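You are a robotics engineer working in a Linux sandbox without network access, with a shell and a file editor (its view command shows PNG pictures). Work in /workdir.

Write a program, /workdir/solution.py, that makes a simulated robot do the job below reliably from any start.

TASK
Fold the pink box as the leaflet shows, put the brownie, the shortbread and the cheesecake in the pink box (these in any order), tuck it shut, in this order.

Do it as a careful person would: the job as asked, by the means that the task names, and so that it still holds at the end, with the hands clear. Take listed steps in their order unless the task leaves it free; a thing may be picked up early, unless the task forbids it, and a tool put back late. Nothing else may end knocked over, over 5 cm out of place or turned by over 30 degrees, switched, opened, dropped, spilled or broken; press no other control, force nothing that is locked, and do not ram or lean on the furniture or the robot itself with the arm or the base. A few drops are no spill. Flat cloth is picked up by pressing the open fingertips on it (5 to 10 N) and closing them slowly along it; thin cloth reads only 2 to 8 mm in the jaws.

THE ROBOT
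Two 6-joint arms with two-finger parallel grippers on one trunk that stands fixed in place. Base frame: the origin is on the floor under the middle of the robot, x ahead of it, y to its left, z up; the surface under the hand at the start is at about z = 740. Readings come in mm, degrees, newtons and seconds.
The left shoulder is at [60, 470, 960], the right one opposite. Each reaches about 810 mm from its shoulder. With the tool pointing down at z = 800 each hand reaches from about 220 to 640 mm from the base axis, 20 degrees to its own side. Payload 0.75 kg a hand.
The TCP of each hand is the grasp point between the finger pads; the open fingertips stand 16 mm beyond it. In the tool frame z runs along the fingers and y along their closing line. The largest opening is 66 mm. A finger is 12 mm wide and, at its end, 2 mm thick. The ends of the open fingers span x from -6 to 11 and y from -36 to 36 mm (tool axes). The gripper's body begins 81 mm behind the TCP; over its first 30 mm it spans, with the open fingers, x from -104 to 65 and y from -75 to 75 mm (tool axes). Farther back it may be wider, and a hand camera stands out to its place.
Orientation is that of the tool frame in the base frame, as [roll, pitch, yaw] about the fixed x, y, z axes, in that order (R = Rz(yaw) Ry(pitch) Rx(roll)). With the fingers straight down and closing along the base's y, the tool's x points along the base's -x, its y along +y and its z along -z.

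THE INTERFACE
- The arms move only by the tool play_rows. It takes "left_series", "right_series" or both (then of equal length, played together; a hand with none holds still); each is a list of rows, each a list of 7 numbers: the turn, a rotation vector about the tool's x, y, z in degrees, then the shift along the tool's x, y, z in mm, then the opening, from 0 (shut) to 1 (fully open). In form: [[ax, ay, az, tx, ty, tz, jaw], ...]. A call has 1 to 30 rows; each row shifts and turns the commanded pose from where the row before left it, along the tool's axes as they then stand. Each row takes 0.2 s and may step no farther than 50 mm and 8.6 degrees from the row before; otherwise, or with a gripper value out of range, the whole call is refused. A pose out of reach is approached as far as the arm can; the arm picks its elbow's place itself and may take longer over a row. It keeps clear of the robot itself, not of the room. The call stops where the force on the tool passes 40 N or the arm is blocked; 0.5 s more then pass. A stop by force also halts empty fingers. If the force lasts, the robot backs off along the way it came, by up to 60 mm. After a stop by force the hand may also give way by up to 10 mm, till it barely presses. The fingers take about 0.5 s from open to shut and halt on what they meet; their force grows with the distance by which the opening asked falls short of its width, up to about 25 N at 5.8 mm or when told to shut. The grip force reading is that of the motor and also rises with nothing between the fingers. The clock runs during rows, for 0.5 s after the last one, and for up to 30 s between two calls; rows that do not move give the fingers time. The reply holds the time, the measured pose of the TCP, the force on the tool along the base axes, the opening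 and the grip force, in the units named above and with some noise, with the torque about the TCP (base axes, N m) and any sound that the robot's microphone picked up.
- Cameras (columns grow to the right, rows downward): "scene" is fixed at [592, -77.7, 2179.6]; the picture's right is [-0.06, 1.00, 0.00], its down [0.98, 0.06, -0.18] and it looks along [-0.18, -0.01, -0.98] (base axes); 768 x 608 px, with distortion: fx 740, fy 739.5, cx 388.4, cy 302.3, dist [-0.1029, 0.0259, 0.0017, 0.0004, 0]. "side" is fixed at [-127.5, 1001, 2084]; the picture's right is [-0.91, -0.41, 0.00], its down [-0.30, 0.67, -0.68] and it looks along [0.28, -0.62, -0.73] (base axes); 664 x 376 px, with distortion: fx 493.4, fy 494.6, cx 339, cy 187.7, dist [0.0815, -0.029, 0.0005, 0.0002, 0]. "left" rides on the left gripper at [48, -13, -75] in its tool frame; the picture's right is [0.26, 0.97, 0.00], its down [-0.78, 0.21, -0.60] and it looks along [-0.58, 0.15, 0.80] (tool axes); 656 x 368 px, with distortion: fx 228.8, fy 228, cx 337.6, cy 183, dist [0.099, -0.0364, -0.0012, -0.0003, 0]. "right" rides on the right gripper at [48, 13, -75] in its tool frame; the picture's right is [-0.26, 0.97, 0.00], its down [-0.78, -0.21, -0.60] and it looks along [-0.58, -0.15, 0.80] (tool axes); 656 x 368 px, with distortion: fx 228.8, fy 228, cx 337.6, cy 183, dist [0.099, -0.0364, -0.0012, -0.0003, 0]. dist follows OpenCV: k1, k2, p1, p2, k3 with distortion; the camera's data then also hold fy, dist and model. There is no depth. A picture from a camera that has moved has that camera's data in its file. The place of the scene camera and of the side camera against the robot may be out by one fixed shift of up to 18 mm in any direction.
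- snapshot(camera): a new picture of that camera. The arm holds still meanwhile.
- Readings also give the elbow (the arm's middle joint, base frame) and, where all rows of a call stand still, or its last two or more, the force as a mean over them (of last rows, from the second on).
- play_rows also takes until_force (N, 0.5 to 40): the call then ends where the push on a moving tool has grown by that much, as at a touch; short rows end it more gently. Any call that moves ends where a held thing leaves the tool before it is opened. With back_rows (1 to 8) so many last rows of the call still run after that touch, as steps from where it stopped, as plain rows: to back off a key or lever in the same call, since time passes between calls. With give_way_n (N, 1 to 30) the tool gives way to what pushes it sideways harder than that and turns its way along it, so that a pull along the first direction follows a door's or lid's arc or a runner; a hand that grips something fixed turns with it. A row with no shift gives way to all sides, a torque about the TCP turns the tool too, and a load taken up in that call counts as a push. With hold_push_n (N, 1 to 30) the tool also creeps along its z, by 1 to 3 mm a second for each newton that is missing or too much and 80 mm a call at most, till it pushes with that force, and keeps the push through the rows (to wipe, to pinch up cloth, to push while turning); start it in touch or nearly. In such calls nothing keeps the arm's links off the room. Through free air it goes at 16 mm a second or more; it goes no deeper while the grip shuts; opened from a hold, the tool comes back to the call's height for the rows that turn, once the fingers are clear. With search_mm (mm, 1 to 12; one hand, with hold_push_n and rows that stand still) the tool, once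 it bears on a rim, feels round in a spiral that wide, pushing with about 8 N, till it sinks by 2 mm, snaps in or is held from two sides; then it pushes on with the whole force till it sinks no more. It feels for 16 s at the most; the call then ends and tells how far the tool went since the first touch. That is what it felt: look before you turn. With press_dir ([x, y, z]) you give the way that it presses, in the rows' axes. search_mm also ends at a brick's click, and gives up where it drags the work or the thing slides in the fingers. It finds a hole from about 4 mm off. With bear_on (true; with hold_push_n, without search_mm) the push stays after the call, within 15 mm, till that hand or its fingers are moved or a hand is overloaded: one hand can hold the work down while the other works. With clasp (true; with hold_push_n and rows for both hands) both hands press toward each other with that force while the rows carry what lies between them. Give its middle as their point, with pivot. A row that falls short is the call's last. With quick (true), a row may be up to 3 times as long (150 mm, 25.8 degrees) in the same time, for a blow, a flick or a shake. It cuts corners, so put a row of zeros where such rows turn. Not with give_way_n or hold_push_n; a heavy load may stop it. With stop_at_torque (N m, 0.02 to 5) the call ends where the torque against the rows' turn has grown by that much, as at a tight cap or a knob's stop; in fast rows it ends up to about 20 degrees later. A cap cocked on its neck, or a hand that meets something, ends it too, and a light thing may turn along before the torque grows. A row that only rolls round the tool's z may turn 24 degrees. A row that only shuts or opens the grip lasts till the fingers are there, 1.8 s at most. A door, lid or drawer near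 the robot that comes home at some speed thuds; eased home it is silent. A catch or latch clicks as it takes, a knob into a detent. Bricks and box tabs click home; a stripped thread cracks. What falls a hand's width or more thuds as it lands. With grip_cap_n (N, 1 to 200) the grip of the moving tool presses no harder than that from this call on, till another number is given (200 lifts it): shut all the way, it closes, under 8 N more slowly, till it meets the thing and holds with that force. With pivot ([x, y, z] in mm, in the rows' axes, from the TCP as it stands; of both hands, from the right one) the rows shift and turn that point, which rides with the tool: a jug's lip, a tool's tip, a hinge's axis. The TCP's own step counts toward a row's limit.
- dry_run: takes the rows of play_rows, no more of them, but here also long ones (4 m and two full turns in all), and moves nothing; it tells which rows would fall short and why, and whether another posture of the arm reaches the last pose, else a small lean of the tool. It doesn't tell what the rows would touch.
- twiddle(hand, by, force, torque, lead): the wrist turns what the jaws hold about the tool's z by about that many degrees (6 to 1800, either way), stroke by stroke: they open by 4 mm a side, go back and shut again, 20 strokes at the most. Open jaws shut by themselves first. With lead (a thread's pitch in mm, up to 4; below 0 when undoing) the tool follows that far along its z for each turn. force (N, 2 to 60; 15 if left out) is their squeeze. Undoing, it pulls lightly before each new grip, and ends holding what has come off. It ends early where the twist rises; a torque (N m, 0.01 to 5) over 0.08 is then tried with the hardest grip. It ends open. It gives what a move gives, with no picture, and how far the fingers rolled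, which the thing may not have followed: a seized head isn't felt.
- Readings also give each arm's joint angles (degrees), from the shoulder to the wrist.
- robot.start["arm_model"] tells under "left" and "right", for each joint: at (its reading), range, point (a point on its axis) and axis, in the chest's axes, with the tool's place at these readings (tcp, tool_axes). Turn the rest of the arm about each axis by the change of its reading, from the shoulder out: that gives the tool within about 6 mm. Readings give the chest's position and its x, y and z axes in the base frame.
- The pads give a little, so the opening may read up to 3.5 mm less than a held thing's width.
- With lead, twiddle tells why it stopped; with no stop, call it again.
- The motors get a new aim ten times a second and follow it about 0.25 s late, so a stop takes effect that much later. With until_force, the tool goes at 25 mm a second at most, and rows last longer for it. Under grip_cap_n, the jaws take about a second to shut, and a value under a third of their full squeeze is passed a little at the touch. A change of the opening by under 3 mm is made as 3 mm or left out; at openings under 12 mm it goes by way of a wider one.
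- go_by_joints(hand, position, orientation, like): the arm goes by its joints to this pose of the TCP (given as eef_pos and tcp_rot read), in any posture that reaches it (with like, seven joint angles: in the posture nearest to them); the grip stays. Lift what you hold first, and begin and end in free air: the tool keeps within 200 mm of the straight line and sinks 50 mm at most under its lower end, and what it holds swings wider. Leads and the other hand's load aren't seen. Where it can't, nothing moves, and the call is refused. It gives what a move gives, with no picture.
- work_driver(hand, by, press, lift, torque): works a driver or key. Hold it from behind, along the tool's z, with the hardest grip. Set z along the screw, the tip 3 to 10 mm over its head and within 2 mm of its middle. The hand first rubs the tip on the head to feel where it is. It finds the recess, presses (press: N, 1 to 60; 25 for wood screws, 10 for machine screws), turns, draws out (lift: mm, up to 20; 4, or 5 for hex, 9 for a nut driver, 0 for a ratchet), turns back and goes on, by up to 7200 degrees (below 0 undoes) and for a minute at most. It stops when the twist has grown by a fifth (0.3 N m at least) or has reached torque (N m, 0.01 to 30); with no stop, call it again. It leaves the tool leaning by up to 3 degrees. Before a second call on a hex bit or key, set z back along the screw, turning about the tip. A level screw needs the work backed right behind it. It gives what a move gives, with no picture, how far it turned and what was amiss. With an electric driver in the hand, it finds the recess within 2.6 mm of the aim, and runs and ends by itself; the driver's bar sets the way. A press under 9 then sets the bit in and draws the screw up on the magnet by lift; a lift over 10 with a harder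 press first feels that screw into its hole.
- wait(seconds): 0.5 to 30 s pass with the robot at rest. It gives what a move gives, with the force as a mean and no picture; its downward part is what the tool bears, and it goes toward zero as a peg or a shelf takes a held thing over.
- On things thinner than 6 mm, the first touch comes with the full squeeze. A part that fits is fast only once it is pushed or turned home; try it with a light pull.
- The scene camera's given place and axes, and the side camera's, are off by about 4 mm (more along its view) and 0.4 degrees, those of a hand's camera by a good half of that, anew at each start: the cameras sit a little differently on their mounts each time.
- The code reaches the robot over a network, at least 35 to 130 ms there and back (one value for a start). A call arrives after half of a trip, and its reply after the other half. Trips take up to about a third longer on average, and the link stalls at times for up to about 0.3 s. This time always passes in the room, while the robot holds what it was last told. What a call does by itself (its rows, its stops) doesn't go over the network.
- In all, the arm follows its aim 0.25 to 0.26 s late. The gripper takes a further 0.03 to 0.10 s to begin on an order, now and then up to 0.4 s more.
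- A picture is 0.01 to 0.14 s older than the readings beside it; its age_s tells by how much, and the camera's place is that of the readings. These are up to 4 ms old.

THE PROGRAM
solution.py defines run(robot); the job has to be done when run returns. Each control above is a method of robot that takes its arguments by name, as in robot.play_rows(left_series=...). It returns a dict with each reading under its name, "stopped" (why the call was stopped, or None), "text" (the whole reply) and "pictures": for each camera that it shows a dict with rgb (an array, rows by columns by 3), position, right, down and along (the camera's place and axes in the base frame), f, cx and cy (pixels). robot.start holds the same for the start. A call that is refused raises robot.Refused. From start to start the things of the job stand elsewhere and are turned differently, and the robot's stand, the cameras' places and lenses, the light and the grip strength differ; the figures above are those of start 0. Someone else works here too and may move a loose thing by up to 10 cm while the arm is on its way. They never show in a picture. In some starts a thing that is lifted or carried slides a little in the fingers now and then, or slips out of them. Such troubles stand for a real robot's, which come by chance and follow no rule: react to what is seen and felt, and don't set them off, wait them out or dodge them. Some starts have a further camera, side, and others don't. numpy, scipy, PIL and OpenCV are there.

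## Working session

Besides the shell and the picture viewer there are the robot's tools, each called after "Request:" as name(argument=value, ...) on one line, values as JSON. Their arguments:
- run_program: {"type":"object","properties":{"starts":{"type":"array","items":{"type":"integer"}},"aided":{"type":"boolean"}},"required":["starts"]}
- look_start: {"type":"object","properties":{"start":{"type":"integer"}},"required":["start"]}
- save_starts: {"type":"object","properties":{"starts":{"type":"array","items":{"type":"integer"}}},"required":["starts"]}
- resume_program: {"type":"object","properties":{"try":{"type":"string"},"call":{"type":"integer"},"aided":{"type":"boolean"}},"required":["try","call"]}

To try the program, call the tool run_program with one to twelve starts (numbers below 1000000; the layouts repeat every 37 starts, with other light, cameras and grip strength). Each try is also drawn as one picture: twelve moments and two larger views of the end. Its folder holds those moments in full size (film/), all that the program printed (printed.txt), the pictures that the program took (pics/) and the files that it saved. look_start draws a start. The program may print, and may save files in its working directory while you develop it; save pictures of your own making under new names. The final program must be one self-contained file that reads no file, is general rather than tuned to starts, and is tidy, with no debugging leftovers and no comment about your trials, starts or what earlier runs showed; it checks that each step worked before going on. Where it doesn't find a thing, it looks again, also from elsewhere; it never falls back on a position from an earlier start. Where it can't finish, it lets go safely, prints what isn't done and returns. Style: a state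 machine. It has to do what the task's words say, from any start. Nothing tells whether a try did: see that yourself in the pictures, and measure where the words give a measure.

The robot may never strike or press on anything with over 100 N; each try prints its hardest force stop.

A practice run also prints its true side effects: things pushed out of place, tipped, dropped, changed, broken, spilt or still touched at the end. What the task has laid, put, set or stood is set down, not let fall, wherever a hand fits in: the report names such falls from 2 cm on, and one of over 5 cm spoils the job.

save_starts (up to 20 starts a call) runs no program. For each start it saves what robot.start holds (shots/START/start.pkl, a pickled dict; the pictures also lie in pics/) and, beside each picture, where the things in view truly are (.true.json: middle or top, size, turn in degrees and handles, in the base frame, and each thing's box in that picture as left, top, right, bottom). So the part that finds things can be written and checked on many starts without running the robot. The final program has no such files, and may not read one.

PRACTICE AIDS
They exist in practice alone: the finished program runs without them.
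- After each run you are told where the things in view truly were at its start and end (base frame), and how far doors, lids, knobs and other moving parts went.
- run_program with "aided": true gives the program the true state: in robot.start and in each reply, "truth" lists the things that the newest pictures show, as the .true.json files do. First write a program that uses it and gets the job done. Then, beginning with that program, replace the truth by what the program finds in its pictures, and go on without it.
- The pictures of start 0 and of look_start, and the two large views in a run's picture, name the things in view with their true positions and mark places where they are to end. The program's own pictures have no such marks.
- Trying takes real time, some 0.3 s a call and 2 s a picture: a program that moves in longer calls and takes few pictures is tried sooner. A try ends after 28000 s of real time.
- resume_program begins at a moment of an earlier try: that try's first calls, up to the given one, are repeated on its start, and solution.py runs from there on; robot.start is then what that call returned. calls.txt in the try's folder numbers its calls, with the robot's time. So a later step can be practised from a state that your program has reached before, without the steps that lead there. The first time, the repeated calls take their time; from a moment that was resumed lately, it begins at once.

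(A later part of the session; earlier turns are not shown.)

```bash
cd /workdir; cat src/a_geometry.py src/b_arm.py
```

```text
"""Folds the pink box as the leaflet shows, puts the three cakes in it and tucks it shut.

The job is a state machine (class Job). Each state looks at the work, does one stroke on it and looks again;
it is left only when the pictures show that its step is done. Units: mm, degrees, newtons, seconds.
"""
import re
from collections import Counter, namedtuple
from functools import partial
from itertools import product

import cv2
import numpy as np
from scipy.optimize import least_squares
from scipy.spatial.transform import Rotation

TABLE = 740.


class Trouble(Exception):
    """A stroke could not be finished."""


# ------------------------------------------------------------------------------------------------ geometry
inv, norm = np.linalg.inv, np.linalg.norm
X, Y, Z = np.eye(3)


def cos(angle):
    return np.cos(np.radians(angle))


def sin(angle):
    return np.sin(np.radians(angle))


def polar(length, angle):
    return length * np.array([cos(angle), sin(angle)])


def heading(vector):
    return np.degrees(np.arctan2(vector[1], vector[0]))


def wrap(angle, period=360.):
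    return (angle + period / 2) % period - period / 2


def unit(vector):
    return vector / (norm(vector, axis=-1, keepdims=True) + 1e-12)


def sweep(start, end, step):
    """Values from start to end, both included, at most `step` apart."""
    return np.linspace(start, end, int(np.ceil(abs(end - start) / step)) + 1)


def rotm(degrees):
    return cv2.Rodrigues(np.radians(degrees, dtype=float))[0]


def rotvec(R):
    return np.degrees(Rotation.from_matrix(R).as_rotvec())


def Ry(angle):
    c, s = cos(angle), sin(angle)
    return np.array([[c, 0, s], [0, 1, 0], [-s, 0, c]])


def Rz(angle):
    c, s = cos(angle), sin(angle)
    return np.array([[c, -s, 0], [s, c, 0], [0, 0, 1]])


def frame(p=(0, 0, 0), R=np.eye(3)):
    T = np.eye(4)
    T[:3, :3], T[:3, 3] = R, p
    return T


def on_table(x, y, turn):
    return frame((x, y, TABLE), Rz(turn))


def place_of(T):
    return np.array([T[0, 3], T[1, 3], heading(T[:, 0])])


def apply(T, points):
    return np.asarray(points, float) @ T[:3, :3].T + T[:3, 3]


def twist(x):
    return frame(x[:3], rotm(x[3:]))


def untwist(T):
    return np.r_[T[:3, 3], rotvec(T[:3, :3])]


def raised(T, height):
    return frame(height * Z) @ T


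def between(A, B, t):
    return frame(A[:3, 3] + t * (B[:3, 3] - A[:3, 3]), A[:3, :3] @ rotm(t * rotvec(A[:3, :3].T @ B[:3, :3])))


def shell(bounds, step):
    """Points on the faces of a block."""
    grid = np.stack(np.meshgrid(*[sweep(low, high, step) for low, high in bounds], indexing='ij'), -1)
    outside = np.ones(grid.shape[:3], bool)
    outside[1:-1, 1:-1, 1:-1] = False
    return grid[outside]


def off_block(points, bounds):
    """Distance of each point from a block; negative inside it."""
    low, high = np.array(bounds, float).T
    beyond = np.maximum(low - points, points - high)
    return norm(np.maximum(beyond, 0), axis=-1) + np.minimum(beyond.max(-1), 0)


# ------------------------------------------------------------------------------------------------ the robot
# Hand poses have the tool's axes and lie midway between the fingertips.
TIP = 16.                                       # fingertips beyond the TCP
WIDE = 66.                                      # largest opening
CHISEL = (-2., 10.3)                            # a fingertip's edge, along the tool's x
BODY = (((-30, 35), (-80, 80), (-118, -90)), ((35, 65), (-30, 30), (-115, -84)),
        ((-104, -30), (-25, 25), (-150, -100)), ((-35, 35), (-35, 35), (-250, -116)))
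FINGER = np.array([(0, -2, 10.3, 0, 2), (45, -20, 21, 4, 24), (65, -28, 26, 2, 28), (88, -20, 20, 0, 25)])
BODY_POINTS = np.vstack([shell(block, 45) for block in BODY])
FINGER_POINTS = np.array([(x, y, -back) for back, *sizes in np.vstack([FINGER, FINGER[:2].mean(0)])
                          for x in sizes[:2] for y in sizes[2:]])

UPPER, FORE, WRIST = np.array([59.5, 0, 300.]), 300., 199.7 + TIP
Q_MIN = np.array([-175., -104, 2, -175, -105, -175])
Q_MAX = np.array([175., 70, 178, 175, 126, 175])
FRICTION = np.array([.22, .6, .48, .2, .2, .2])           # dead band of each joint, degrees
STIFFNESS = np.array([90., 280, 240, 55, 100, 20])        # N m / rad

Point = namedtuple('Point', 'pose gap force', defaults=(None, (0, 0, 0)))
Aim = namedtuple('Aim', 'motors point lead')


def as_point(point):
    return point if isinstance(point, Point) else Point(point)


def hand(p, looks, lean=0., roll=0., finger=0.):
    """Pose with a fingertip's lowest corner at p. The camera faces the heading `looks`; the fingers point `lean`
    degrees toward that heading and `roll` degrees to its left. That fingertip lies `finger` left of the middle."""
    R = Rz(looks) @ rotm([roll, 0, 0]) @ Ry(-lean) @ np.diag([-1., 1, -1])
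    return frame(p, R) @ frame((-np.interp(lean, (-4, 4), CHISEL), -finger, 0))


def hand_points(pose, gap):
    finger = FINGER_POINTS + gap / 2 * Y
    return apply(pose, np.vstack([BODY_POINTS, finger, finger * (1, -1, 1)]))


def off_hand(points, pose, gap):
    """Least distance of the points from the hand."""
    if not len(points):
        return np.inf
    p = apply(inv(pose), points)
    back, aside = -p[:, 2], abs(p[:, 1]) - gap / 2
    x0, x1, y0, y1 = (np.interp(back, FINGER[:, 0], column) for column in FINGER.T[1:])
    beyond = np.stack([np.maximum(x0 - p[:, 0], p[:, 0] - x1), np.maximum(y0 - aside, aside - y1),
                       np.maximum(-back, back - 90)], 1)
    fingers = norm(np.maximum(beyond, 0), axis=1) + np.minimum(beyond.max(1), 0)
    return min(fingers.min(), *(off_block(p, block).min() for block in BODY))


class Arm:
    """One arm: its kinematics, its readings and what it was last told."""

    def __init__(self, name, start):
        self.name = name
        self.side = 1. if name == 'right' else -1.
        self.shoulder = np.array([60., -470 * self.side, 960.])
        self.offset = np.zeros(6)                   # true joint angles less the motors' readings
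        self.bias = np.zeros(6)                     # how far the joints come to rest short of their aims
        self.read(start)
        self.given_mount = self.mount = inv(self.reading) @ camera_pose(start['pictures'][name])
        self.aim = Aim(self.reading, Point(self.pose, self.width), np.zeros(6))

    def read(self, reply):
        R = Rotation.from_euler('xyz', reply[self.name + '_tcp_rot'], degrees=True).as_matrix()
        self.reading = frame(reply[self.name + '_eef_pos'], R) @ frame(TIP * Z)
        q = self.ik(self.reading)
        self.q = np.delete(np.array(reply[self.name + '_joint angles'], float), 2) if q is None else q
        self.width = reply[self.name + '_grip_width']

    @property
    def pose(self):
        return self.fk(self.q + self.offset)

    @property
    def goal(self):
        return self.aim.point.pose

    def fk(self, q):
        turn = Rz(self.side * q[0])
        fore = turn @ Ry(q[1] + q[2])
        R = fore @ Rz(self.side * q[3]) @ Ry(q[4]) @ Rz(self.side * q[5])
        return frame(self.shoulder + turn @ Ry(q[1]) @ UPPER + FORE * fore[:, 2] + WRIST * R[:, 2], R)

    def ik(self, T):
        wrist = T[:3, 3] - WRIST * T[:3, 2] - self.shoulder
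        upper = norm(UPPER)
        c = (wrist @ wrist - upper ** 2 - FORE ** 2) / (2 * upper * FORE)
        if abs(c) > 1:
            return None
        bend, crank = np.arccos(c), np.arctan2(UPPER[0], UPPER[2])
        lift = np.arctan2(norm(wrist[:2]), wrist[2]) - np.arctan2(FORE * np.sin(bend), upper + FORE * np.cos(bend))
        q1, q2, q3 = heading(wrist), np.degrees(lift - crank), np.degrees(bend + crank)
        W = (Rz(q1) @ Ry(q2 + q3)).T @ T[:3, :3]
        q5 = np.degrees(np.arccos(np.clip(W[2, 2], -1, 1)))
        return np.array([self.side * q1, q2, q3, self.side * heading(W[:2, 2]), q5,
                         self.side * heading([-W[2, 0], W[2, 1]])])

    def room(self, T):
        """Degrees to the nearest joint limit or singular posture; negative where T is out of reach."""
        q = self.ik(T)
        if q is None:
            return -30.
        q = q - self.offset
        return min((q - Q_MIN).min(), (Q_MAX - q).min(), (q[2] - 20) / 2, q[4] - 8, 130 - abs(q[3]))

    def swing(self, A, B, step=6):
        """Poses from A to B with the joints turning evenly."""
        q0, q1 = self.ik(A), self.ik(B)
        if q0 is None or q1 is None:
            raise Trouble('the %s arm cannot reach that far' % self.name)
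        return [self.fk(q0 + t * (q1 - q0)) for t in sweep(0, 1, step / (abs(q1 - q0).max() + 1))[1:]]

    def jacobian(self, q):
        """Motion of the hand (m, rad) per radian of each joint."""
        T = self.fk(q)
        nudged = [self.fk(q + .01 * joint) for joint in np.eye(6)]
        return np.stack([np.r_[np.degrees(N[:3, 3] - T[:3, 3]) / 1000, rotvec(N[:3, :3] @ T[:3, :3].T)] / .01
                         for N in nudged], 1)

    def wind_up(self, q, force, lead):
        """Degrees by which the soft joints' aims must run ahead for the fingertips to press with this force."""
        if not np.any(force):
            return np.zeros(6)
        J = self.jacobian(q)
        firm = np.clip((-force[2] - 8) / 10, 0, 1)
        from_lead = np.linalg.solve(J.T, STIFFNESS * np.radians(lead))[2]
        return np.degrees(J[:3].T @ (force - firm * from_lead * Z) / STIFFNESS)

    def aims(self, way, step, turn):
        """The motors' aims along a way, in short steps. Each joint's aim leads by its dead band as it moves."""
        last, lead, q_last, aims = self.aim.point, self.aim.lead, self.ik(self.goal), []
        for point in map(as_point, way):
            gap, force = last.gap if point.gap is None else point.gap, np.array(point.force, float)
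            change = point.pose - last.pose
            far = max(norm(change[:3, 3]), norm(change[:3, 3] - TIP * change[:3, 2]), norm(force - last.force))
            rows = max(far / step, norm(rotvec(last.pose[:3, :3].T @ point.pose[:3, :3])) / turn, .5)
            for t in sweep(0, 1, 1.0001 / rows)[1:]:
                at = Point(between(last.pose, point.pose, t), last.gap + t * (gap - last.gap),
                           last.force + t * (force - last.force))
                q = self.ik(at.pose)
                if q is None or (q - self.offset > Q_MAX - 1).any() or (q - self.offset < Q_MIN + 1).any():
                    raise Trouble('the %s arm cannot reach that far' % self.name)
                if q_last is not None:
                    lead = np.clip(lead + 4 * (q - q_last), -FRICTION, FRICTION)
                motors = q - self.offset + self.bias + lead + self.wind_up(q, at.force, lead)
                aims.append(Aim(self.fk(motors), at, lead))
                q_last = q
            last = Point(point.pose, gap, force)
        return aims

    def correction(self):
        """An aim that takes up what the joints still miss their goal by."""
        wanted = self.ik(self.goal) - self.offset
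        miss, lead = wanted - self.q, self.aim.lead
        lagging = (miss * lead > 0) & (abs(lead) > .8 * FRICTION)
        self.bias = self.bias + np.where(lagging, .6, .25) * np.clip(miss, -1, 1)
        lead = np.where(abs(miss) > .07, .85 * np.sign(miss) * FRICTION, .7 * lead)
        return Aim(self.fk(wanted + self.bias + lead), self.aim.point, lead)

    def halt(self):
        """After a stop the robot aims at the pose that it reads."""
        self.aim = Aim(self.reading, Point(self.pose, self.aim.point.gap), np.zeros(6))

    def resume(self):
        """At rest in free air, the readings tell what the robot aims at."""
        self.aim = Aim(self.fk(self.q + self.bias + self.aim.lead), Point(self.pose, self.aim.point.gap), self.aim.lead)


class Rig:
    """Moves the arms through true hand poses (base frame) and takes pictures."""

    def __init__(self, robot):
        self.robot = robot
        self.left, self.right = self.arms = Arm('left', robot.start), Arm('right', robot.start)
        self.clicks = 0

    def take(self, reply):
        for arm in self.arms:
            arm.read(reply)
        heard = re.search(r'heard:(.*)', reply['text'])
        self.clicks += heard.group(1).count('click') if heard else 0
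        return reply

    def wait(self, seconds):
        self.take(self.robot.wait(seconds=seconds))

    def view(self, arm=None):
        """A picture from this arm's hand, or from the scene camera."""
        name = arm.name if arm else 'scene'
        return View(self.robot.snapshot(camera=name)['pictures'][name], arm)

    @staticmethod
    def row(A, B):
        step = inv(A @ frame(-TIP * Z)) @ B @ frame(-TIP * Z)
        return np.r_[rotvec(step[:3, :3]), step[:3, 3]]

    def play(self, plans, **options):
        """Sends each arm's aims as rows. A call that ends only because a grip changed is taken up again."""
        count = max(map(len, plans.values()))
        todo = [{arm: plan[min(i, len(plan) - 1)] for arm, plan in plans.items()} for i in range(count)]
        while todo:
            series, done = {arm.name + '_series': [] for arm in plans}, [0]
            while len(done) <= 30 and done[-1] < len(todo):
                aims = todo[done[-1]]
                steps = np.array([self.row(arm.aim.motors, aim.motors) for arm, aim in aims.items()])
                parts = max(1, np.ceil(np.max(norm(steps.reshape(-1, 2, 3), axis=2) / (8.4, 48))))
                for arm, aim in aims.items():
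                    motors = between(arm.aim.motors, aim.motors, 1 / parts)
                    opening = np.clip(aim.point.gap / WIDE, 0, 1)
                    series[arm.name + '_series'].append(np.r_[self.row(arm.aim.motors, motors), opening].tolist())
                    arm.aim = aim._replace(motors=motors)
                done.append(done[-1] + int(parts == 1))
            stopped = self.take(self.robot.play_rows(**series, **options))['stopped']
            if stopped and 'left the tool' in stopped:
                row = re.search(r'row (\d+)', stopped)
                for arm in plans:
                    arm.aim = arm.aim._replace(motors=arm.reading)
                todo = todo[min(done[int(row.group(1)) if row else -1], len(todo) - 1):]
            elif stopped:
                for arm in plans:
                    arm.halt()
                raise Trouble(stopped.split(';')[0])
            else:
                todo = todo[done[-1]:]

    def move(self, ways, step=40., turn=7., rest=0, grip=None):
        """Each arm follows its way, by at most `step` and `turn` a row, and then stands for `rest` rows."""
        plans = {arm: arm.aims(list(way) + list(way[-1:]) * rest, step, turn) for arm, way in ways.items()}
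        self.play(plans, **({} if grip is None else {'grip_cap_n': grip}))

    def settle(self, arm, within=1.):
        for _ in range(4):
            if norm((arm.goal - arm.pose)[:3, 3]) > within:
                self.play({arm: [arm.correction()] * 2})
```

```bash
cd /workdir; cat src/c_box.py src/d_sight.py src/d_tfit.py
```

```text
# ------------------------------------------------------------------------------------------------ the things
# Box frame: origin under the middle of the base, u (x) toward the front wall, v (y) across, z up. The box is
# worked with its front toward the left arm, so that the side at +v is the one near the robot.
CARD = 3.
WALL, RIM, INNER, LID = 51.1, 6.7, 48.9, 183.3          # from crease to crease, or to the free edge
CAKES = {'cheesecake': (65., 42., 23.), 'shortbread': (65., 40., 19.), 'brownie': (50., 50., 22.)}


class Panel:
    """A flat piece of the blank. It turns up about a crease through `pivot`, from which it lies toward `out`."""

    def __init__(self, parent, pivot, out, outline):
        self.parent, self.pivot, self.out = parent, np.r_[pivot, CARD / 2], np.r_[out, 0.]
        outline = np.array(outline, np.float32)
        self.outline = (outline if cv2.contourArea(outline, True) > 0 else outline[::-1]).astype(float)
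        self.width = ((self.outline - pivot) @ out).max()
        spots = product(*map(partial(sweep, step=12), self.outline.min(0), self.outline.max(0)))
        self.points = np.array([(*spot, CARD / 2) for spot in spots if cv2.pointPolygonTest(outline, spot, True) > -3])

    def hinge(self, angle):
        R = rotm(angle * np.array([self.out[1], -self.out[0], 0]))
        return frame(self.pivot - R @ self.pivot, R)


def cut_blank():
    def mirrored(*half):
        return list(half) + [(u, -v) for u, v in half[::-1]]

    panels = {
        'base': Panel(None, (0, 0), (0, 0), mirrored((96.6, 91.5), (-96.6, 91.5))),
        'front': Panel('base', (96.6, 0), (1, 0), mirrored((147.7, 92), (96.6, 92))),
        'rim': Panel('front', (147.7, 0), (1, 0), mirrored((154.4, 88.5), (147.7, 88.5))),
        'inner': Panel('rim', (154.4, 0), (1, 0), mirrored((203.3, 32.5), (206.3, 34.5), (206.3, 66), (203.3, 68),
                                                           (203.3, 86), (154.4, 88.5))),
        'back': Panel('base', (-96.6, 0), (-1, 0), mirrored((-96.6, 92), (-147.7, 92))),
        'lid': Panel('back', (-147.7, 0), (-1, 0), mirrored((-147.7, 87.2), (-331, 87.2))),
        'flap': Panel('lid', (-331, 0), (-1, 0), mirrored((-331, 83), (-374.5, 70.5)))}
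    side = np.array([(93.2, 91.5), (93.2, 142.7), (-93.2, 142.7), (-93.2, 91.5)])
    wing = np.array([(-155, 87.2), (-156, 95), (-162, 105), (-178, 118), (-202, 130.5), (-308, 130.5), (-325, 87.2)])
    ear = np.array([(93.2, 94.5), (152.3, 94.5), (152.3, 131), (132.5, 141), (93.2, 141)])
    for name, v in (('far', -1), ('near', 1)):
        panels[name + ' side'] = Panel('base', (0, 91.5 * v), (0, v), side * (1, v))
        panels[name + ' wing'] = Panel('lid', (0, 87.2 * v), (0, v), wing * (1, v))
        for end, u in (('front', 1), ('back', -1)):
            panels['%s %s ear' % (name, end)] = Panel(name + ' side', (93.2 * u, 0), (u, 0), ear * (u, v))
    return panels


PANELS = cut_blank()


def unfolded(angles):
    """Where each panel lies in the box frame, for these crease angles."""
    poses = {}
    for name, panel in PANELS.items():
        poses[name] = poses[panel.parent] @ panel.hinge(angles.get(name, 0.)) if panel.parent else np.eye(4)
    return poses


def card_points(angles):
    return np.vstack([apply(pose, PANELS[name].points) for name, pose in unfolded(angles).items()])


def cake_block(name):
    length, width, height = CAKES[name]
    return (-length / 2, length / 2), (-width / 2, width / 2), (0, height)


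class Room:
    """What is known of the box, of the cakes and of what the hands must keep clear of."""
    PLATFORM = ((-300, 180), (-800, 800), (0, 832))          # the robot's own stand

    def __init__(self):
        self.box = None                                      # pose of the box frame
        self.angles = {name: 0. for name in PANELS if name != 'base'}
        self.cakes = {}                                      # pose of each cake, at the middle of its foot
        self.leaflet = None                                  # pose of the middle of its foot, and half its width
        self.table_from = None                               # the table is known to reach this near the robot

    def standing_card(self):
        points = card_points(self.angles)
        return apply(self.box, points[points[:, 2] > 7]) if self.box is not None else np.zeros((0, 3))

    def cake_points(self, but=None):
        return np.vstack([np.zeros((0, 3))] + [apply(pose, shell(cake_block(name), 8))
                                               for name, pose in self.cakes.items() if name != but])

    def off_leaflet(self, points):
        if self.leaflet is None:
            return np.inf
        pose, half = self.leaflet
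        x, y, z = apply(inv(pose), points).T
        return np.max([.85 * (.6 * z - x), abs(y) - half, z - 300], 0).min()

    def off_fixtures(self, points):
        return min(off_block(points, self.PLATFORM).min(), self.off_leaflet(points))


# ------------------------------------------------------------------------------------------------ sight
# Colour of each cake's top against the table's: log of red, then of green and blue over red.
CAKE_TINTS = {'cheesecake': (.05, -.8, .16), 'shortbread': (.42, .23, .36), 'brownie': (-.35, .02, .4)}
TINT_SPREAD = np.array([.25, .09, .22])
SIGHT = np.array([-sin(17), 0, cos(17)])        # the middle of what the open fingers leave free, in tool axes


def camera_pose(picture):
    axes = np.stack([picture['right'], picture['down'], picture['along']], 1)
    return frame(picture['position'], Rotation.from_matrix(axes).as_matrix())


def viewing(arm, eye, target, looks):
    """Hand pose that has the camera at `eye` and the target in its free field."""
    R = hand((0, 0, 0), looks)[:3, :3]
    axis = np.cross(R @ SIGHT, unit(target - eye))
    R = rotm(unit(axis) * np.degrees(np.arcsin(min(1, norm(axis))))) @ R
    return frame(eye - R @ arm.mount[:3, 3], R)


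class View:
    """One picture with the pose of its camera. Its colours are split into shares of pink card, wood and grey."""

    def __init__(self, picture, arm=None):
        self.arm, self.q = arm, arm and arm.q
        self.pose = arm.pose @ arm.mount if arm else camera_pose(picture)
        self.focal = np.array([picture['f'], picture.get('fy', picture['f'])])
        self.centre = np.array([picture['cx'], picture['cy']])
        self.distortion = picture.get('dist', np.zeros(5))
        self.rgb = cv2.GaussianBlur(picture['rgb'].astype(np.float32), (0, 0), .7)
        r, g, b = np.moveaxis(self.rgb + 2, -1, 0)
        self.table_colour = self.typical((b < .66 * g) & (r > 1.3 * g) & (r > 45), (130, 80, 32))
        pink = self.typical((b > .85 * g) & (r > 1.2 * g) & (r > 90), (190, 130, 135))
        shares = self.rgb @ inv(np.array([pink, self.table_colour, (128, 128, 128)])).astype(np.float32)
        self.pink, self.wood, self.grey = np.moveaxis(shares, -1, 0).copy()

    def typical(self, mask, usual):
        return np.median(self.rgb[mask][::3], 0) if mask.sum() > 1500 else np.array(usual, np.float32)

    def pixels(self, points, pose=None):
        p = apply(inv(self.pose if pose is None else pose), points)
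        x, y = np.moveaxis(np.clip(p[..., :2] / np.maximum(p[..., 2:], 1e-3), -1.9, 1.9), -1, 0)
        k1, k2, p1, p2, k3 = self.distortion
        r2 = np.minimum(x * x + y * y, 3.2)
        gain = 1 + r2 * (k1 + r2 * (k2 + r2 * k3))
        return self.centre + self.focal * np.stack([x * gain + 2 * p1 * x * y + p2 * (r2 + 2 * x * x),
                                                    y * gain + 2 * p2 * x * y + p1 * (r2 + 2 * y * y)], -1)

    @staticmethod
    def sample(image, pixels):
        return cv2.remap(image, pixels.astype(np.float32), None, cv2.INTER_LINEAR)

    def plan(self, image, xs, ys, z):
        """The image laid out on a level plane, its rows at xs and its columns at ys."""
        return self.sample(image, self.pixels(np.stack(np.broadcast_arrays(xs[:, None], ys, z), -1)))

    def cast(self, points, z):
        """Where the camera sees these points against a level plane."""
        eye = self.pose[:3, 3]
        return (eye + (points - eye) * (z - eye[2]) / (points[:, 2:] - eye[2]))[:, :2]

    def tint(self):
        """Colours against those of the wood nearby, so that glare and shade count for little."""
        weight = np.float32((self.wood > .45) & (self.wood > 3 * abs(self.pink)) & (self.wood > self.grey))[..., None]
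        size = int(60 * self.focal[0] / (self.pose[2, 3] - TABLE))
        sums = np.dstack([self.rgb * weight, weight])
        sums = cv2.blur(cv2.blur(sums, (size, size)), (size, size)) + .02 * np.float32([*self.table_colour, 1])
        t = np.log((self.rgb + 4) / (sums[..., :3] / sums[..., 3:] + 4))
        return t - t[..., :1] * np.float32([0, 1, 1])

    def is_pink(self):
        return (self.pink > .3) & (self.pink > 1.5 * self.wood) & (self.pink > self.grey)

    def is_wood(self):
        return (self.wood > .25) & (self.wood > 2 * abs(self.pink)) & (self.wood > 1.5 * self.grey)


def best_match(view, image, z, centre, reach, mm, stencils):
    """Slides each stencil over the image's plan around `centre`. Gives the best score, its place and its key."""
    size = len(next(iter(stencils.values()))) // 2
    xs, ys = (middle + mm * np.arange(-size - half // mm, size + half // mm + 1) for middle, half in zip(centre, reach))
    plan, found = view.plan(image, xs, ys, z), []
    for key, stencil in stencils.items():
        _, score, _, (column, row) = cv2.minMaxLoc(cv2.matchTemplate(plan, stencil, cv2.TM_CCORR))
        found.append((score, xs[row + size], ys[column + size], key))
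    return max(found)


def painted(outlines, size, mm):
    """A square stencil that is 1 inside these outlines."""
    stencil = np.zeros((2 * size + 1, 2 * size + 1), np.uint8)
    for outline in outlines:
        cv2.fillPoly(stencil, [np.int32(np.round(16 * (outline[:, ::-1] / mm + size)))], 1, shift=4)
    return stencil.astype(np.float32)


def find_box(view, angles, centre, reach, turns, mm=4.):
    """Rough pose of the box by its outline, or None."""
    faces = [apply(pose, np.insert(PANELS[name].outline, 2, CARD / 2, 1)) for name, pose in unfolded(angles).items()]
    stencils = {}
    for turn in turns:
        pose = on_table(*centre, turn)
        stencil = painted([view.cast(apply(pose, face), TABLE) - centre for face in faces], int(420 / mm), mm)
        stencils[turn] = stencil / stencil.sum()
    score, *place = best_match(view, np.float32(view.is_pink()) - view.is_wood(), TABLE, centre, reach, mm, stencils)
    return on_table(*place) if score > .55 else None


def find_cake(view, name, centre, reach, foot=TABLE, mm=1.):
    """Pose of a cake by its top face, or None."""
    length, width, height = CAKES[name]
    tint, own = view.tint() / TINT_SPREAD, CAKE_TINTS[name] / TINT_SPREAD
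    share = np.clip(tint @ own / (own @ own), 0, 1.3)
    likeness = np.minimum(share, 1) * np.exp(-(norm(tint - share[..., None] * own, axis=-1) / 2) ** 4)
    corners, size, stencils = shell(cake_block(name), 100), int(56 / mm), {}
    for turn in np.arange(0, 90 if length == width else 180, 2. * mm):
        seen = view.cast(apply(frame((*centre, foot), Rz(turn)), corners), foot + height) - centre
        top, whole = (painted([cv2.convexHull(np.float32(part))[:, 0]], size, mm) for part in (seen[1::2], seen))
        ring = cv2.dilate(whole, cv2.getStructuringElement(cv2.MORPH_ELLIPSE, (2 * int(7 / mm) + 1,) * 2)) - whole
        stencils[turn] = top / top.sum() - ring / ring.sum()
    score, x, y, turn = best_match(view, np.float32(likeness), foot + height, centre, reach, mm, stencils)
    view.score = score
    return frame((x, y, foot), Rz(turn)) if score > .3 else None


def find_leaflet(view, mm=3.):
    """The foot of the leaflet, which is the near edge of a large white patch: its pose and half its length."""
    xs, ys = np.arange(420, 790, mm), np.arange(-700, 350, mm)
    tint = view.tint()
    white = view.plan(np.float32((tint[..., 0] > -.1) & (tint[..., 1] > .3) & (tint[..., 2] > .95)), xs, ys, TABLE)
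    white = cv2.morphologyEx(np.uint8(white > .5), cv2.MORPH_CLOSE, np.ones((5, 5), np.uint8))
    white = cv2.morphologyEx(white, cv2.MORPH_OPEN, np.ones((3, 3), np.uint8))
    patches = [patch for patch in cv2.findContours(white, cv2.RETR_EXTERNAL, cv2.CHAIN_APPROX_NONE)[0]
               if np.ptp(patch[:, 0, 0]) * mm > 150]
    if not patches:
        return None
    hull = cv2.convexHull(min(patches, key=lambda patch: patch[:, 0, 1].min()))
    corners = cv2.approxPolyDP(hull, 2, True)[:, 0, ::-1] * mm + (xs[0], ys[0])
    a, b = max(zip(corners, np.roll(corners, -1, 0)), key=lambda edge: edge[1][1] - edge[0][1])
    pose = on_table(*(a + b) / 2, heading(b - a) - 90)
    return pose, norm(b - a) / 2 + 5


def calibrate(arms, sightings, box):
    """Sets the arms' joint offsets and camera seats so that their sightings of the blank agree; gives its pose."""
    spread = np.r_[np.tile([1, .6, .6, 2, 2, 2.5, 2, 2, 2, .3, .3, .3], 2), 30, 30, 1, 5]
    weights = [np.linalg.cholesky(inv(.5 * covariance + np.diag([.4] * 3 + [.08] * 3) ** 2)).T
               for _, _, covariance in sightings]

    def moved(x):
        return frame(box[:3, 3] + x[24:27], Rz(x[27]) @ box[:3, :3])

    def misfit(scaled):
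        x, misses = scaled * spread, []
        for (view, seen, _), weight in zip(sightings, weights):
            own = x[12 * arms.index(view.arm):][:12]
            camera = view.arm.fk(view.q + own[:6]) @ view.arm.given_mount @ twist(own[6:])
            misses.append(weight @ untwist(inv(camera) @ moved(x) @ inv(seen)))
        return np.concatenate(misses + [scaled])

    x = least_squares(misfit, np.zeros(28), loss='soft_l1', f_scale=2).x * spread
    for arm, own in zip(arms, x[:24].reshape(2, 12)):
        motors = arm.ik(arm.goal) - arm.offset
        arm.offset, arm.mount = own[:6], arm.given_mount @ twist(own[6:])
        arm.aim = arm.aim._replace(point=arm.aim.point._replace(pose=arm.fk(motors + arm.offset)))
    return on_table(*place_of(moved(x)))
```

```bash
cd /workdir; cat src/e_eyes.py src/f_motion.py
```

```text
class Eyes:
    """Looks at the things from good viewpoints and keeps the room up to date."""

    def __init__(self, rig, room):
        self.rig, self.room = rig, room
        self.scene_error = np.eye(4)
        self.table = None                       # the scene camera's view of the table, without the arms
        self.touched = {}                       # the creases that the last stroke was to change

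    def park(self, arm):
        pose = hand((280, -480 * arm.side, 1000), 0)
        if not np.allclose(arm.goal, pose):
            travel(self.rig, self.room, arm, Point(pose, WIDE))

    def overview(self):
        for arm in self.rig.arms:
            self.park(arm)
        self.table = self.rig.view()
        self.table.pose = self.scene_error @ self.table.pose
        return self.table

    def view_from(self, arm, eye, target, headings):
        """Takes a picture from as near to `eye` as the hand may go, its camera facing one of these headings."""
        things, outward = obstacles(self.rig, self.room, arm), heading(target - arm.shoulder)
        headings = sorted(headings, key=lambda looks: abs(wrap(looks - outward)))
        inward = unit((arm.shoulder - eye) * (1, 1, 0))
        for back, up in sorted(product(range(0, 300, 20), (0, 40, 80, -40)), key=norm):
            for looks in headings:
                pose = viewing(arm, eye + back * inward + up * Z, target, looks)
                if arm.room(pose) > 4 and clearance(self.room, things, pose, WIDE) > 30:
                    return self.view_at(arm, pose)
        raise Trouble('the %s hand has no view there' % arm.name)

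    def view_at(self, arm, pose):
        self.park(self.rig.left if arm is self.rig.right else self.rig.right)
        travel(self.rig, self.room, arm, Point(pose, WIDE), rest=2)
        return self.rig.view(arm)

    def blank_points(self):
        return apply(self.room.box, card_points(self.room.angles))

    def cluttered(self, spot):
        """The share of the table round a spot that does not show bare wood."""
        around = np.arange(-45, 46, 5.)
        bare = np.float32((self.table.wood > .4) & (self.table.wood > 2 * self.table.pink))
        return 1 - self.table.plan(bare, spot[0] + around, spot[1] + around, TABLE).mean()

    def find_box(self, view):
        box = find_box(view, self.room.angles, np.array([400., -150]), (300, 400), np.arange(0, 360, 4.), 6.)
        if box is not None:
            x, y, turn = place_of(box)
            box = find_box(view, self.room.angles, np.array([x, y]), (12, 12), turn + np.arange(-4, 5), 2.)
        if box is None:
            raise Trouble('the box is not in sight')
        return box

    def find_cake(self, name):
        """Searches the table for a cake, from above and then with the left hand's camera."""
        cake = find_cake(self.table, name, np.array([470., 100]), (260, 380), mm=3.)
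        for x, y in product((360, 520), (60, 200, 340)):
            if cake is None:
                spot = np.array([x, y, TABLE])
                view = self.view_from(self.rig.left, spot + 330 * Z, spot, (0, -90, 90))
                cake = find_cake(view, name, spot[:2], (160, 160), mm=2.)
        if cake is None:
            raise Trouble('the %s is not in sight' % name)
        return cake

    def survey(self):
        view = self.overview()
        self.room.box, self.room.leaflet = self.find_box(view), find_leaflet(view)
        self.room.cakes = {name: self.find_cake(name) for name in CAKES}
        self.room.table_from = np.vstack([self.blank_points(), self.room.cake_points()])[:, 0].min()
        return True

    def calibrate(self):
        """Finds the arms' joint offsets and the cameras' seats from views of the flat blank."""
        room, sightings = self.room, []
        for arm in self.rig.arms[::-1]:
            outward, things = heading(room.box[:3, 3] - arm.shoulder), obstacles(self.rig, room, arm)
            for looks, lean, roll, ahead, height in ((-70, -3, -9, -30, 130), (0, -30, 0, -30, 150),
                                                     (70, -3, 9, -30, 130), (70, 9, -28, 10, 70), (0, 25, 0, -10, 70),
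                                                     (-70, 9, 28, 10, 70), (-20, -9, 30, -60, 80),
                                                     (20, -9, -30, -60, 80)):
                for back in range(0, 400, 10):
                    pose = hand(room.box[:3, 3] + Rz(outward) @ (ahead - back, 0, height), outward + looks, lean, roll)
                    if arm.room(pose) > 4 and clearance(room, things, pose, WIDE) > 35:
                        sightings.append(sight_blank(self.view_at(arm, pose), room.box))
                        break
        sightings = [sighting for sighting in sightings if sighting]
        if any(sum(sighting[0].arm is arm for sighting in sightings) < 4 for arm in self.rig.arms):
            self.survey()
            raise Trouble('too few views of the blank')
        box = calibrate(self.rig.arms, sightings, room.box)
        self.scene_error = frame((box - self.find_box(self.overview()))[:3, 3]) @ self.scene_error
        self.survey()
        room.box = box
        return True

    def look(self, arm, name, along=0.):
        """Two views of a panel, from either side of its crease, give the box's pose and its creases' angles."""
        room, panel = self.room, PANELS[name]
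        if 'ear' in name:
            spot, out = np.array([93 * panel.out[0], 60 * PANELS[panel.parent].out[1], 30]), X
        elif name == 'base':
            spot, out = np.array([30, 0, 30]), X
        else:
            on_crease = panel.pivot + along * abs(panel.out[[1, 0, 2]])
            spot, out = apply(unfolded(room.angles)[name], on_crease + .4 * panel.width * panel.out), panel.out
        target, out = apply(room.box, spot), room.box[:3, :3] @ out
        eyes = sorted((target + 250 * Z + aside * out for aside in (-95, 95)),
                      key=lambda eye: norm(eye - arm.pose[:3, 3]))
        self.observe([self.view_from(arm, eye, target, heading(out) + np.array([0, 180])) for eye in eyes], name)

    def look_at_cake(self, name, close=True):
        """Finds a cake with a hand's camera; with `close`, again from just above it."""
        room, height = self.room, 270
        for _ in range(5):
            was = room.cakes[name]
            arm = min(self.rig.arms, key=lambda arm: norm(was[:3, 3] - arm.shoulder) + 90 * (arm is self.rig.right))
            target = was[:3, 3] + 20 * Z
            view = self.view_from(arm, target + height * Z, target, heading(target - arm.shoulder) + np.array([0, 180]))
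            boxed = abs(apply(inv(room.box), target)[:2]).max() < 90
            cake = find_cake(view, name, target[:2], (120, 120), TABLE + CARD * boxed, 2.)
            if cake is None:
                self.overview()
                room.cakes[name], height = self.find_cake(name), 270
                continue
            room.cakes[name] = cake
            if norm((cake - was)[:2, 3]) < 20:
                fine = find_cake(view, name, cake[:2, 3], (6, 6), cake[2, 3])
                room.cakes[name] = cake if fine is None else fine
                if not close or height < 200:
                    return
                height = 165
        raise Trouble('the %s is not in sight' % name)


# ------------------------------------------------------------------------------------------------ doing a stroke
# A stroke is a function that moves the hands through `do`, in the frame of the thing worked on. It is first
# given a Rehearsal, which only checks reach and clearance, and then a Performance.
class Rehearsal:
    """Finds how much room a stroke leaves, in mm or the like, with its thing at `place`."""

    def __init__(self, rig, room, place, cake=None):
        self.left, self.right = rig.arms
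        self.room, self.angles, self.place = room, room.angles, place
        self.things = np.vstack([room.cake_points(but=cake), room.standing_card()]) if cake else room.cake_points()
        self.margin, self.arms, self.last, self.clicks = np.inf, [], {}, 0

    def move(self, arm, way, **_):
        if arm not in self.arms:
            self.arms.append(arm)
        for point in map(as_point, way):
            gap = self.last[arm].gap if point.gap is None else point.gap
            self.last[arm] = Point(point.pose, gap)
            pose = self.place @ point.pose
            self.margin = min(self.margin, 3 * arm.room(pose))
            if self.margin > -20:
                points = hand_points(pose, gap)
                low = points[points[:, 2] < TABLE + 4, 0]
                self.margin = min(self.margin, self.room.off_fixtures(points), off_hand(self.things, pose, gap) + 6,
                                  low.min(initial=np.inf) - self.room.table_from + 15)

    def together(self, ways, **_):
        for arm, way in ways.items():
            self.move(arm, way)

    def reach(self, arm, point):
        self.move(arm, [point])

    def convey(self, arm, start, end):
        self.move(arm, [raised(start, 30), raised(end, 30)])

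    def slide(self, arm, to):
        self.place = to
        self.move(arm, [self.last[arm]])

    def wait(self, seconds):
        pass

    def width(self, arm, expected):
        return expected


class Performance:
    """Carries a stroke out on the thing at `place`."""

    def __init__(self, rig, room, place):
        self.rig, self.room, self.angles, self.place = rig, room, room.angles, place
        self.left, self.right = rig.arms
        self.wait = rig.wait

    @property
    def clicks(self):
        return self.rig.clicks

    def placed(self, point):
        pose, gap, force = as_point(point)
        return Point(self.place @ pose, gap, self.place[:3, :3] @ force)

    def move(self, arm, way, **options):
        self.together({arm: way}, **options)

    def together(self, ways, **options):
        self.rig.move({arm: [self.placed(point) for point in way] for arm, way in ways.items()}, **options)

    def reach(self, arm, point):
        """Goes through free air to the point, and takes up what the soft joints miss it by."""
        travel(self.rig, self.room, arm, self.placed(point))
        self.rig.settle(arm)

    def convey(self, arm, start, end):
        """Takes a held cake from above `start` to above `end`, no higher than what it passes asks for."""
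        start, end = self.place @ start, self.place @ end
        cakes = [pose[:2, 3] for pose in self.room.cakes.values() if not np.allclose(pose, self.place)]
        walls, way = self.room.standing_card()[:, :2], []
        for pose in [start] + arm.swing(start, end, 3):
            over_cake = np.interp(norm(np.reshape(cakes, (-1, 2)) - pose[:2, 3], axis=1).min(initial=999),
                                  (95, 125), (33, 12))
            over_wall = np.interp(norm(walls - pose[:2, 3], axis=1).min(initial=999), (60, 100), (70, 0))
            way.append(raised(pose, min(start[2, 3], end[2, 3]) + max(over_cake, over_wall) - pose[2, 3]))
        self.rig.move({arm: way + [raised(end, 20)]}, step=20, turn=5, rest=1)
        self.rig.settle(arm, within=2)

    def slide(self, arm, to):
        """Slides the box, which the hand has hold of, over the table."""
        grip, hold, press = inv(self.place) @ arm.goal, inv(arm.pose) @ self.place, arm.aim.point.force
        aim = to
        for _ in range(3):
            pull = .4 * norm(press) * unit(((to - self.place) @ grip)[:3, 3])
            self.rig.move({arm: [Point(aim @ grip, None, press + pull)]}, step=14, turn=2.5, rest=1)
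            self.room.box = self.place = on_table(*place_of(arm.pose @ hold))
            miss = place_of(inv(self.place) @ to)
            if norm(miss[:2]) < 5 and abs(miss[2]) < 1.5:
                break
            aim = to @ inv(self.place) @ aim
        self.rig.move({arm: [Point(self.place @ grip, None, press)]}, step=8)

    def width(self, arm, expected):
        return arm.width


def obstacles(rig, room, arm):
    other = rig.left if arm is rig.right else rig.right
    return np.vstack([room.standing_card(), room.cake_points(), hand_points(other.goal, other.width)])


def clearance(room, things, pose, gap):
    points = hand_points(pose, gap)
    return min(off_hand(things, pose, gap), room.off_fixtures(points), points[:, 2].min() - TABLE)


def travel(rig, room, arm, point, rest=1):
    """Takes the empty hand to a point by the lowest way that keeps it clear of everything."""
    things, (start, start_gap, _), (end, gap, _) = obstacles(rig, room, arm), arm.aim.point, point

    def away(pose, height, back):
        """Straight ways out of a pose: back along the fingers, then up."""
        way = [pose @ frame(-back * Z)]
        way.append(raised(way[0], max(0, TABLE + height - way[0][2, 3])))
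        while arm.room(way[1]) < 1 and norm(way[1][:3, 3] - arm.shoulder) > 350:
            way[1] = frame(10 * unit(arm.shoulder - way[1][:3, 3])) @ way[1]
        return way

    def worst(corners, gaps):
        """Least clearance along a way; near its ends only what they have themselves is asked for."""
        least = np.inf
        for A, B, opening in zip(corners, corners[1:], gaps):
            for t in sweep(0, 1, 20 / (norm((B - A)[:3, 3]) + 20))[1:]:
                pose = between(A, B, t)
                near = min(own + .4 * norm((pose - T)[:3, 3]) for T, own in ends)
                least = min(least, 3 * arm.room(pose), clearance(room, things, pose, opening) + max(0, 25 - near))
        return least

    ends = [(start, clearance(room, things, start, start_gap)), (end, clearance(room, things, end, gap))]
    ways = []
    for height, back in product((0, 60, 110, 170, 250, 330), (0, 45)):
        out, into = away(start, height, back), away(end, height, back)[::-1]
        if arm.ik(out[1]) is not None and arm.ik(into[0]) is not None:
            way = out + arm.swing(out[1], into[0]) + [into[1], end]
            gaps = [start_gap] * 2 + [gap] * (len(way) - 2)
            ways.append((worst([start] + way, gaps), way, gaps))
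            if ways[-1][0] > min(22, 3 * arm.room(start) - 1, 3 * arm.room(end) - 1):
                break
    if not ways or max(way[0] for way in ways) < -3:
        raise Trouble('the %s hand has no free way' % arm.name)
    _, way, gaps = max(ways, key=lambda way: way[0])
    points = [Point(pose, opening) for pose, opening, before in zip(way, gaps, [start] + way)
              if not np.allclose(pose, before)]
    slow = [Point(between(points[-2].pose if len(points) > 1 else start, end, t), gap) for t in (.5, .8)]
    rig.move({arm: points[:-1] + slow + [point]}, rest=rest)
```

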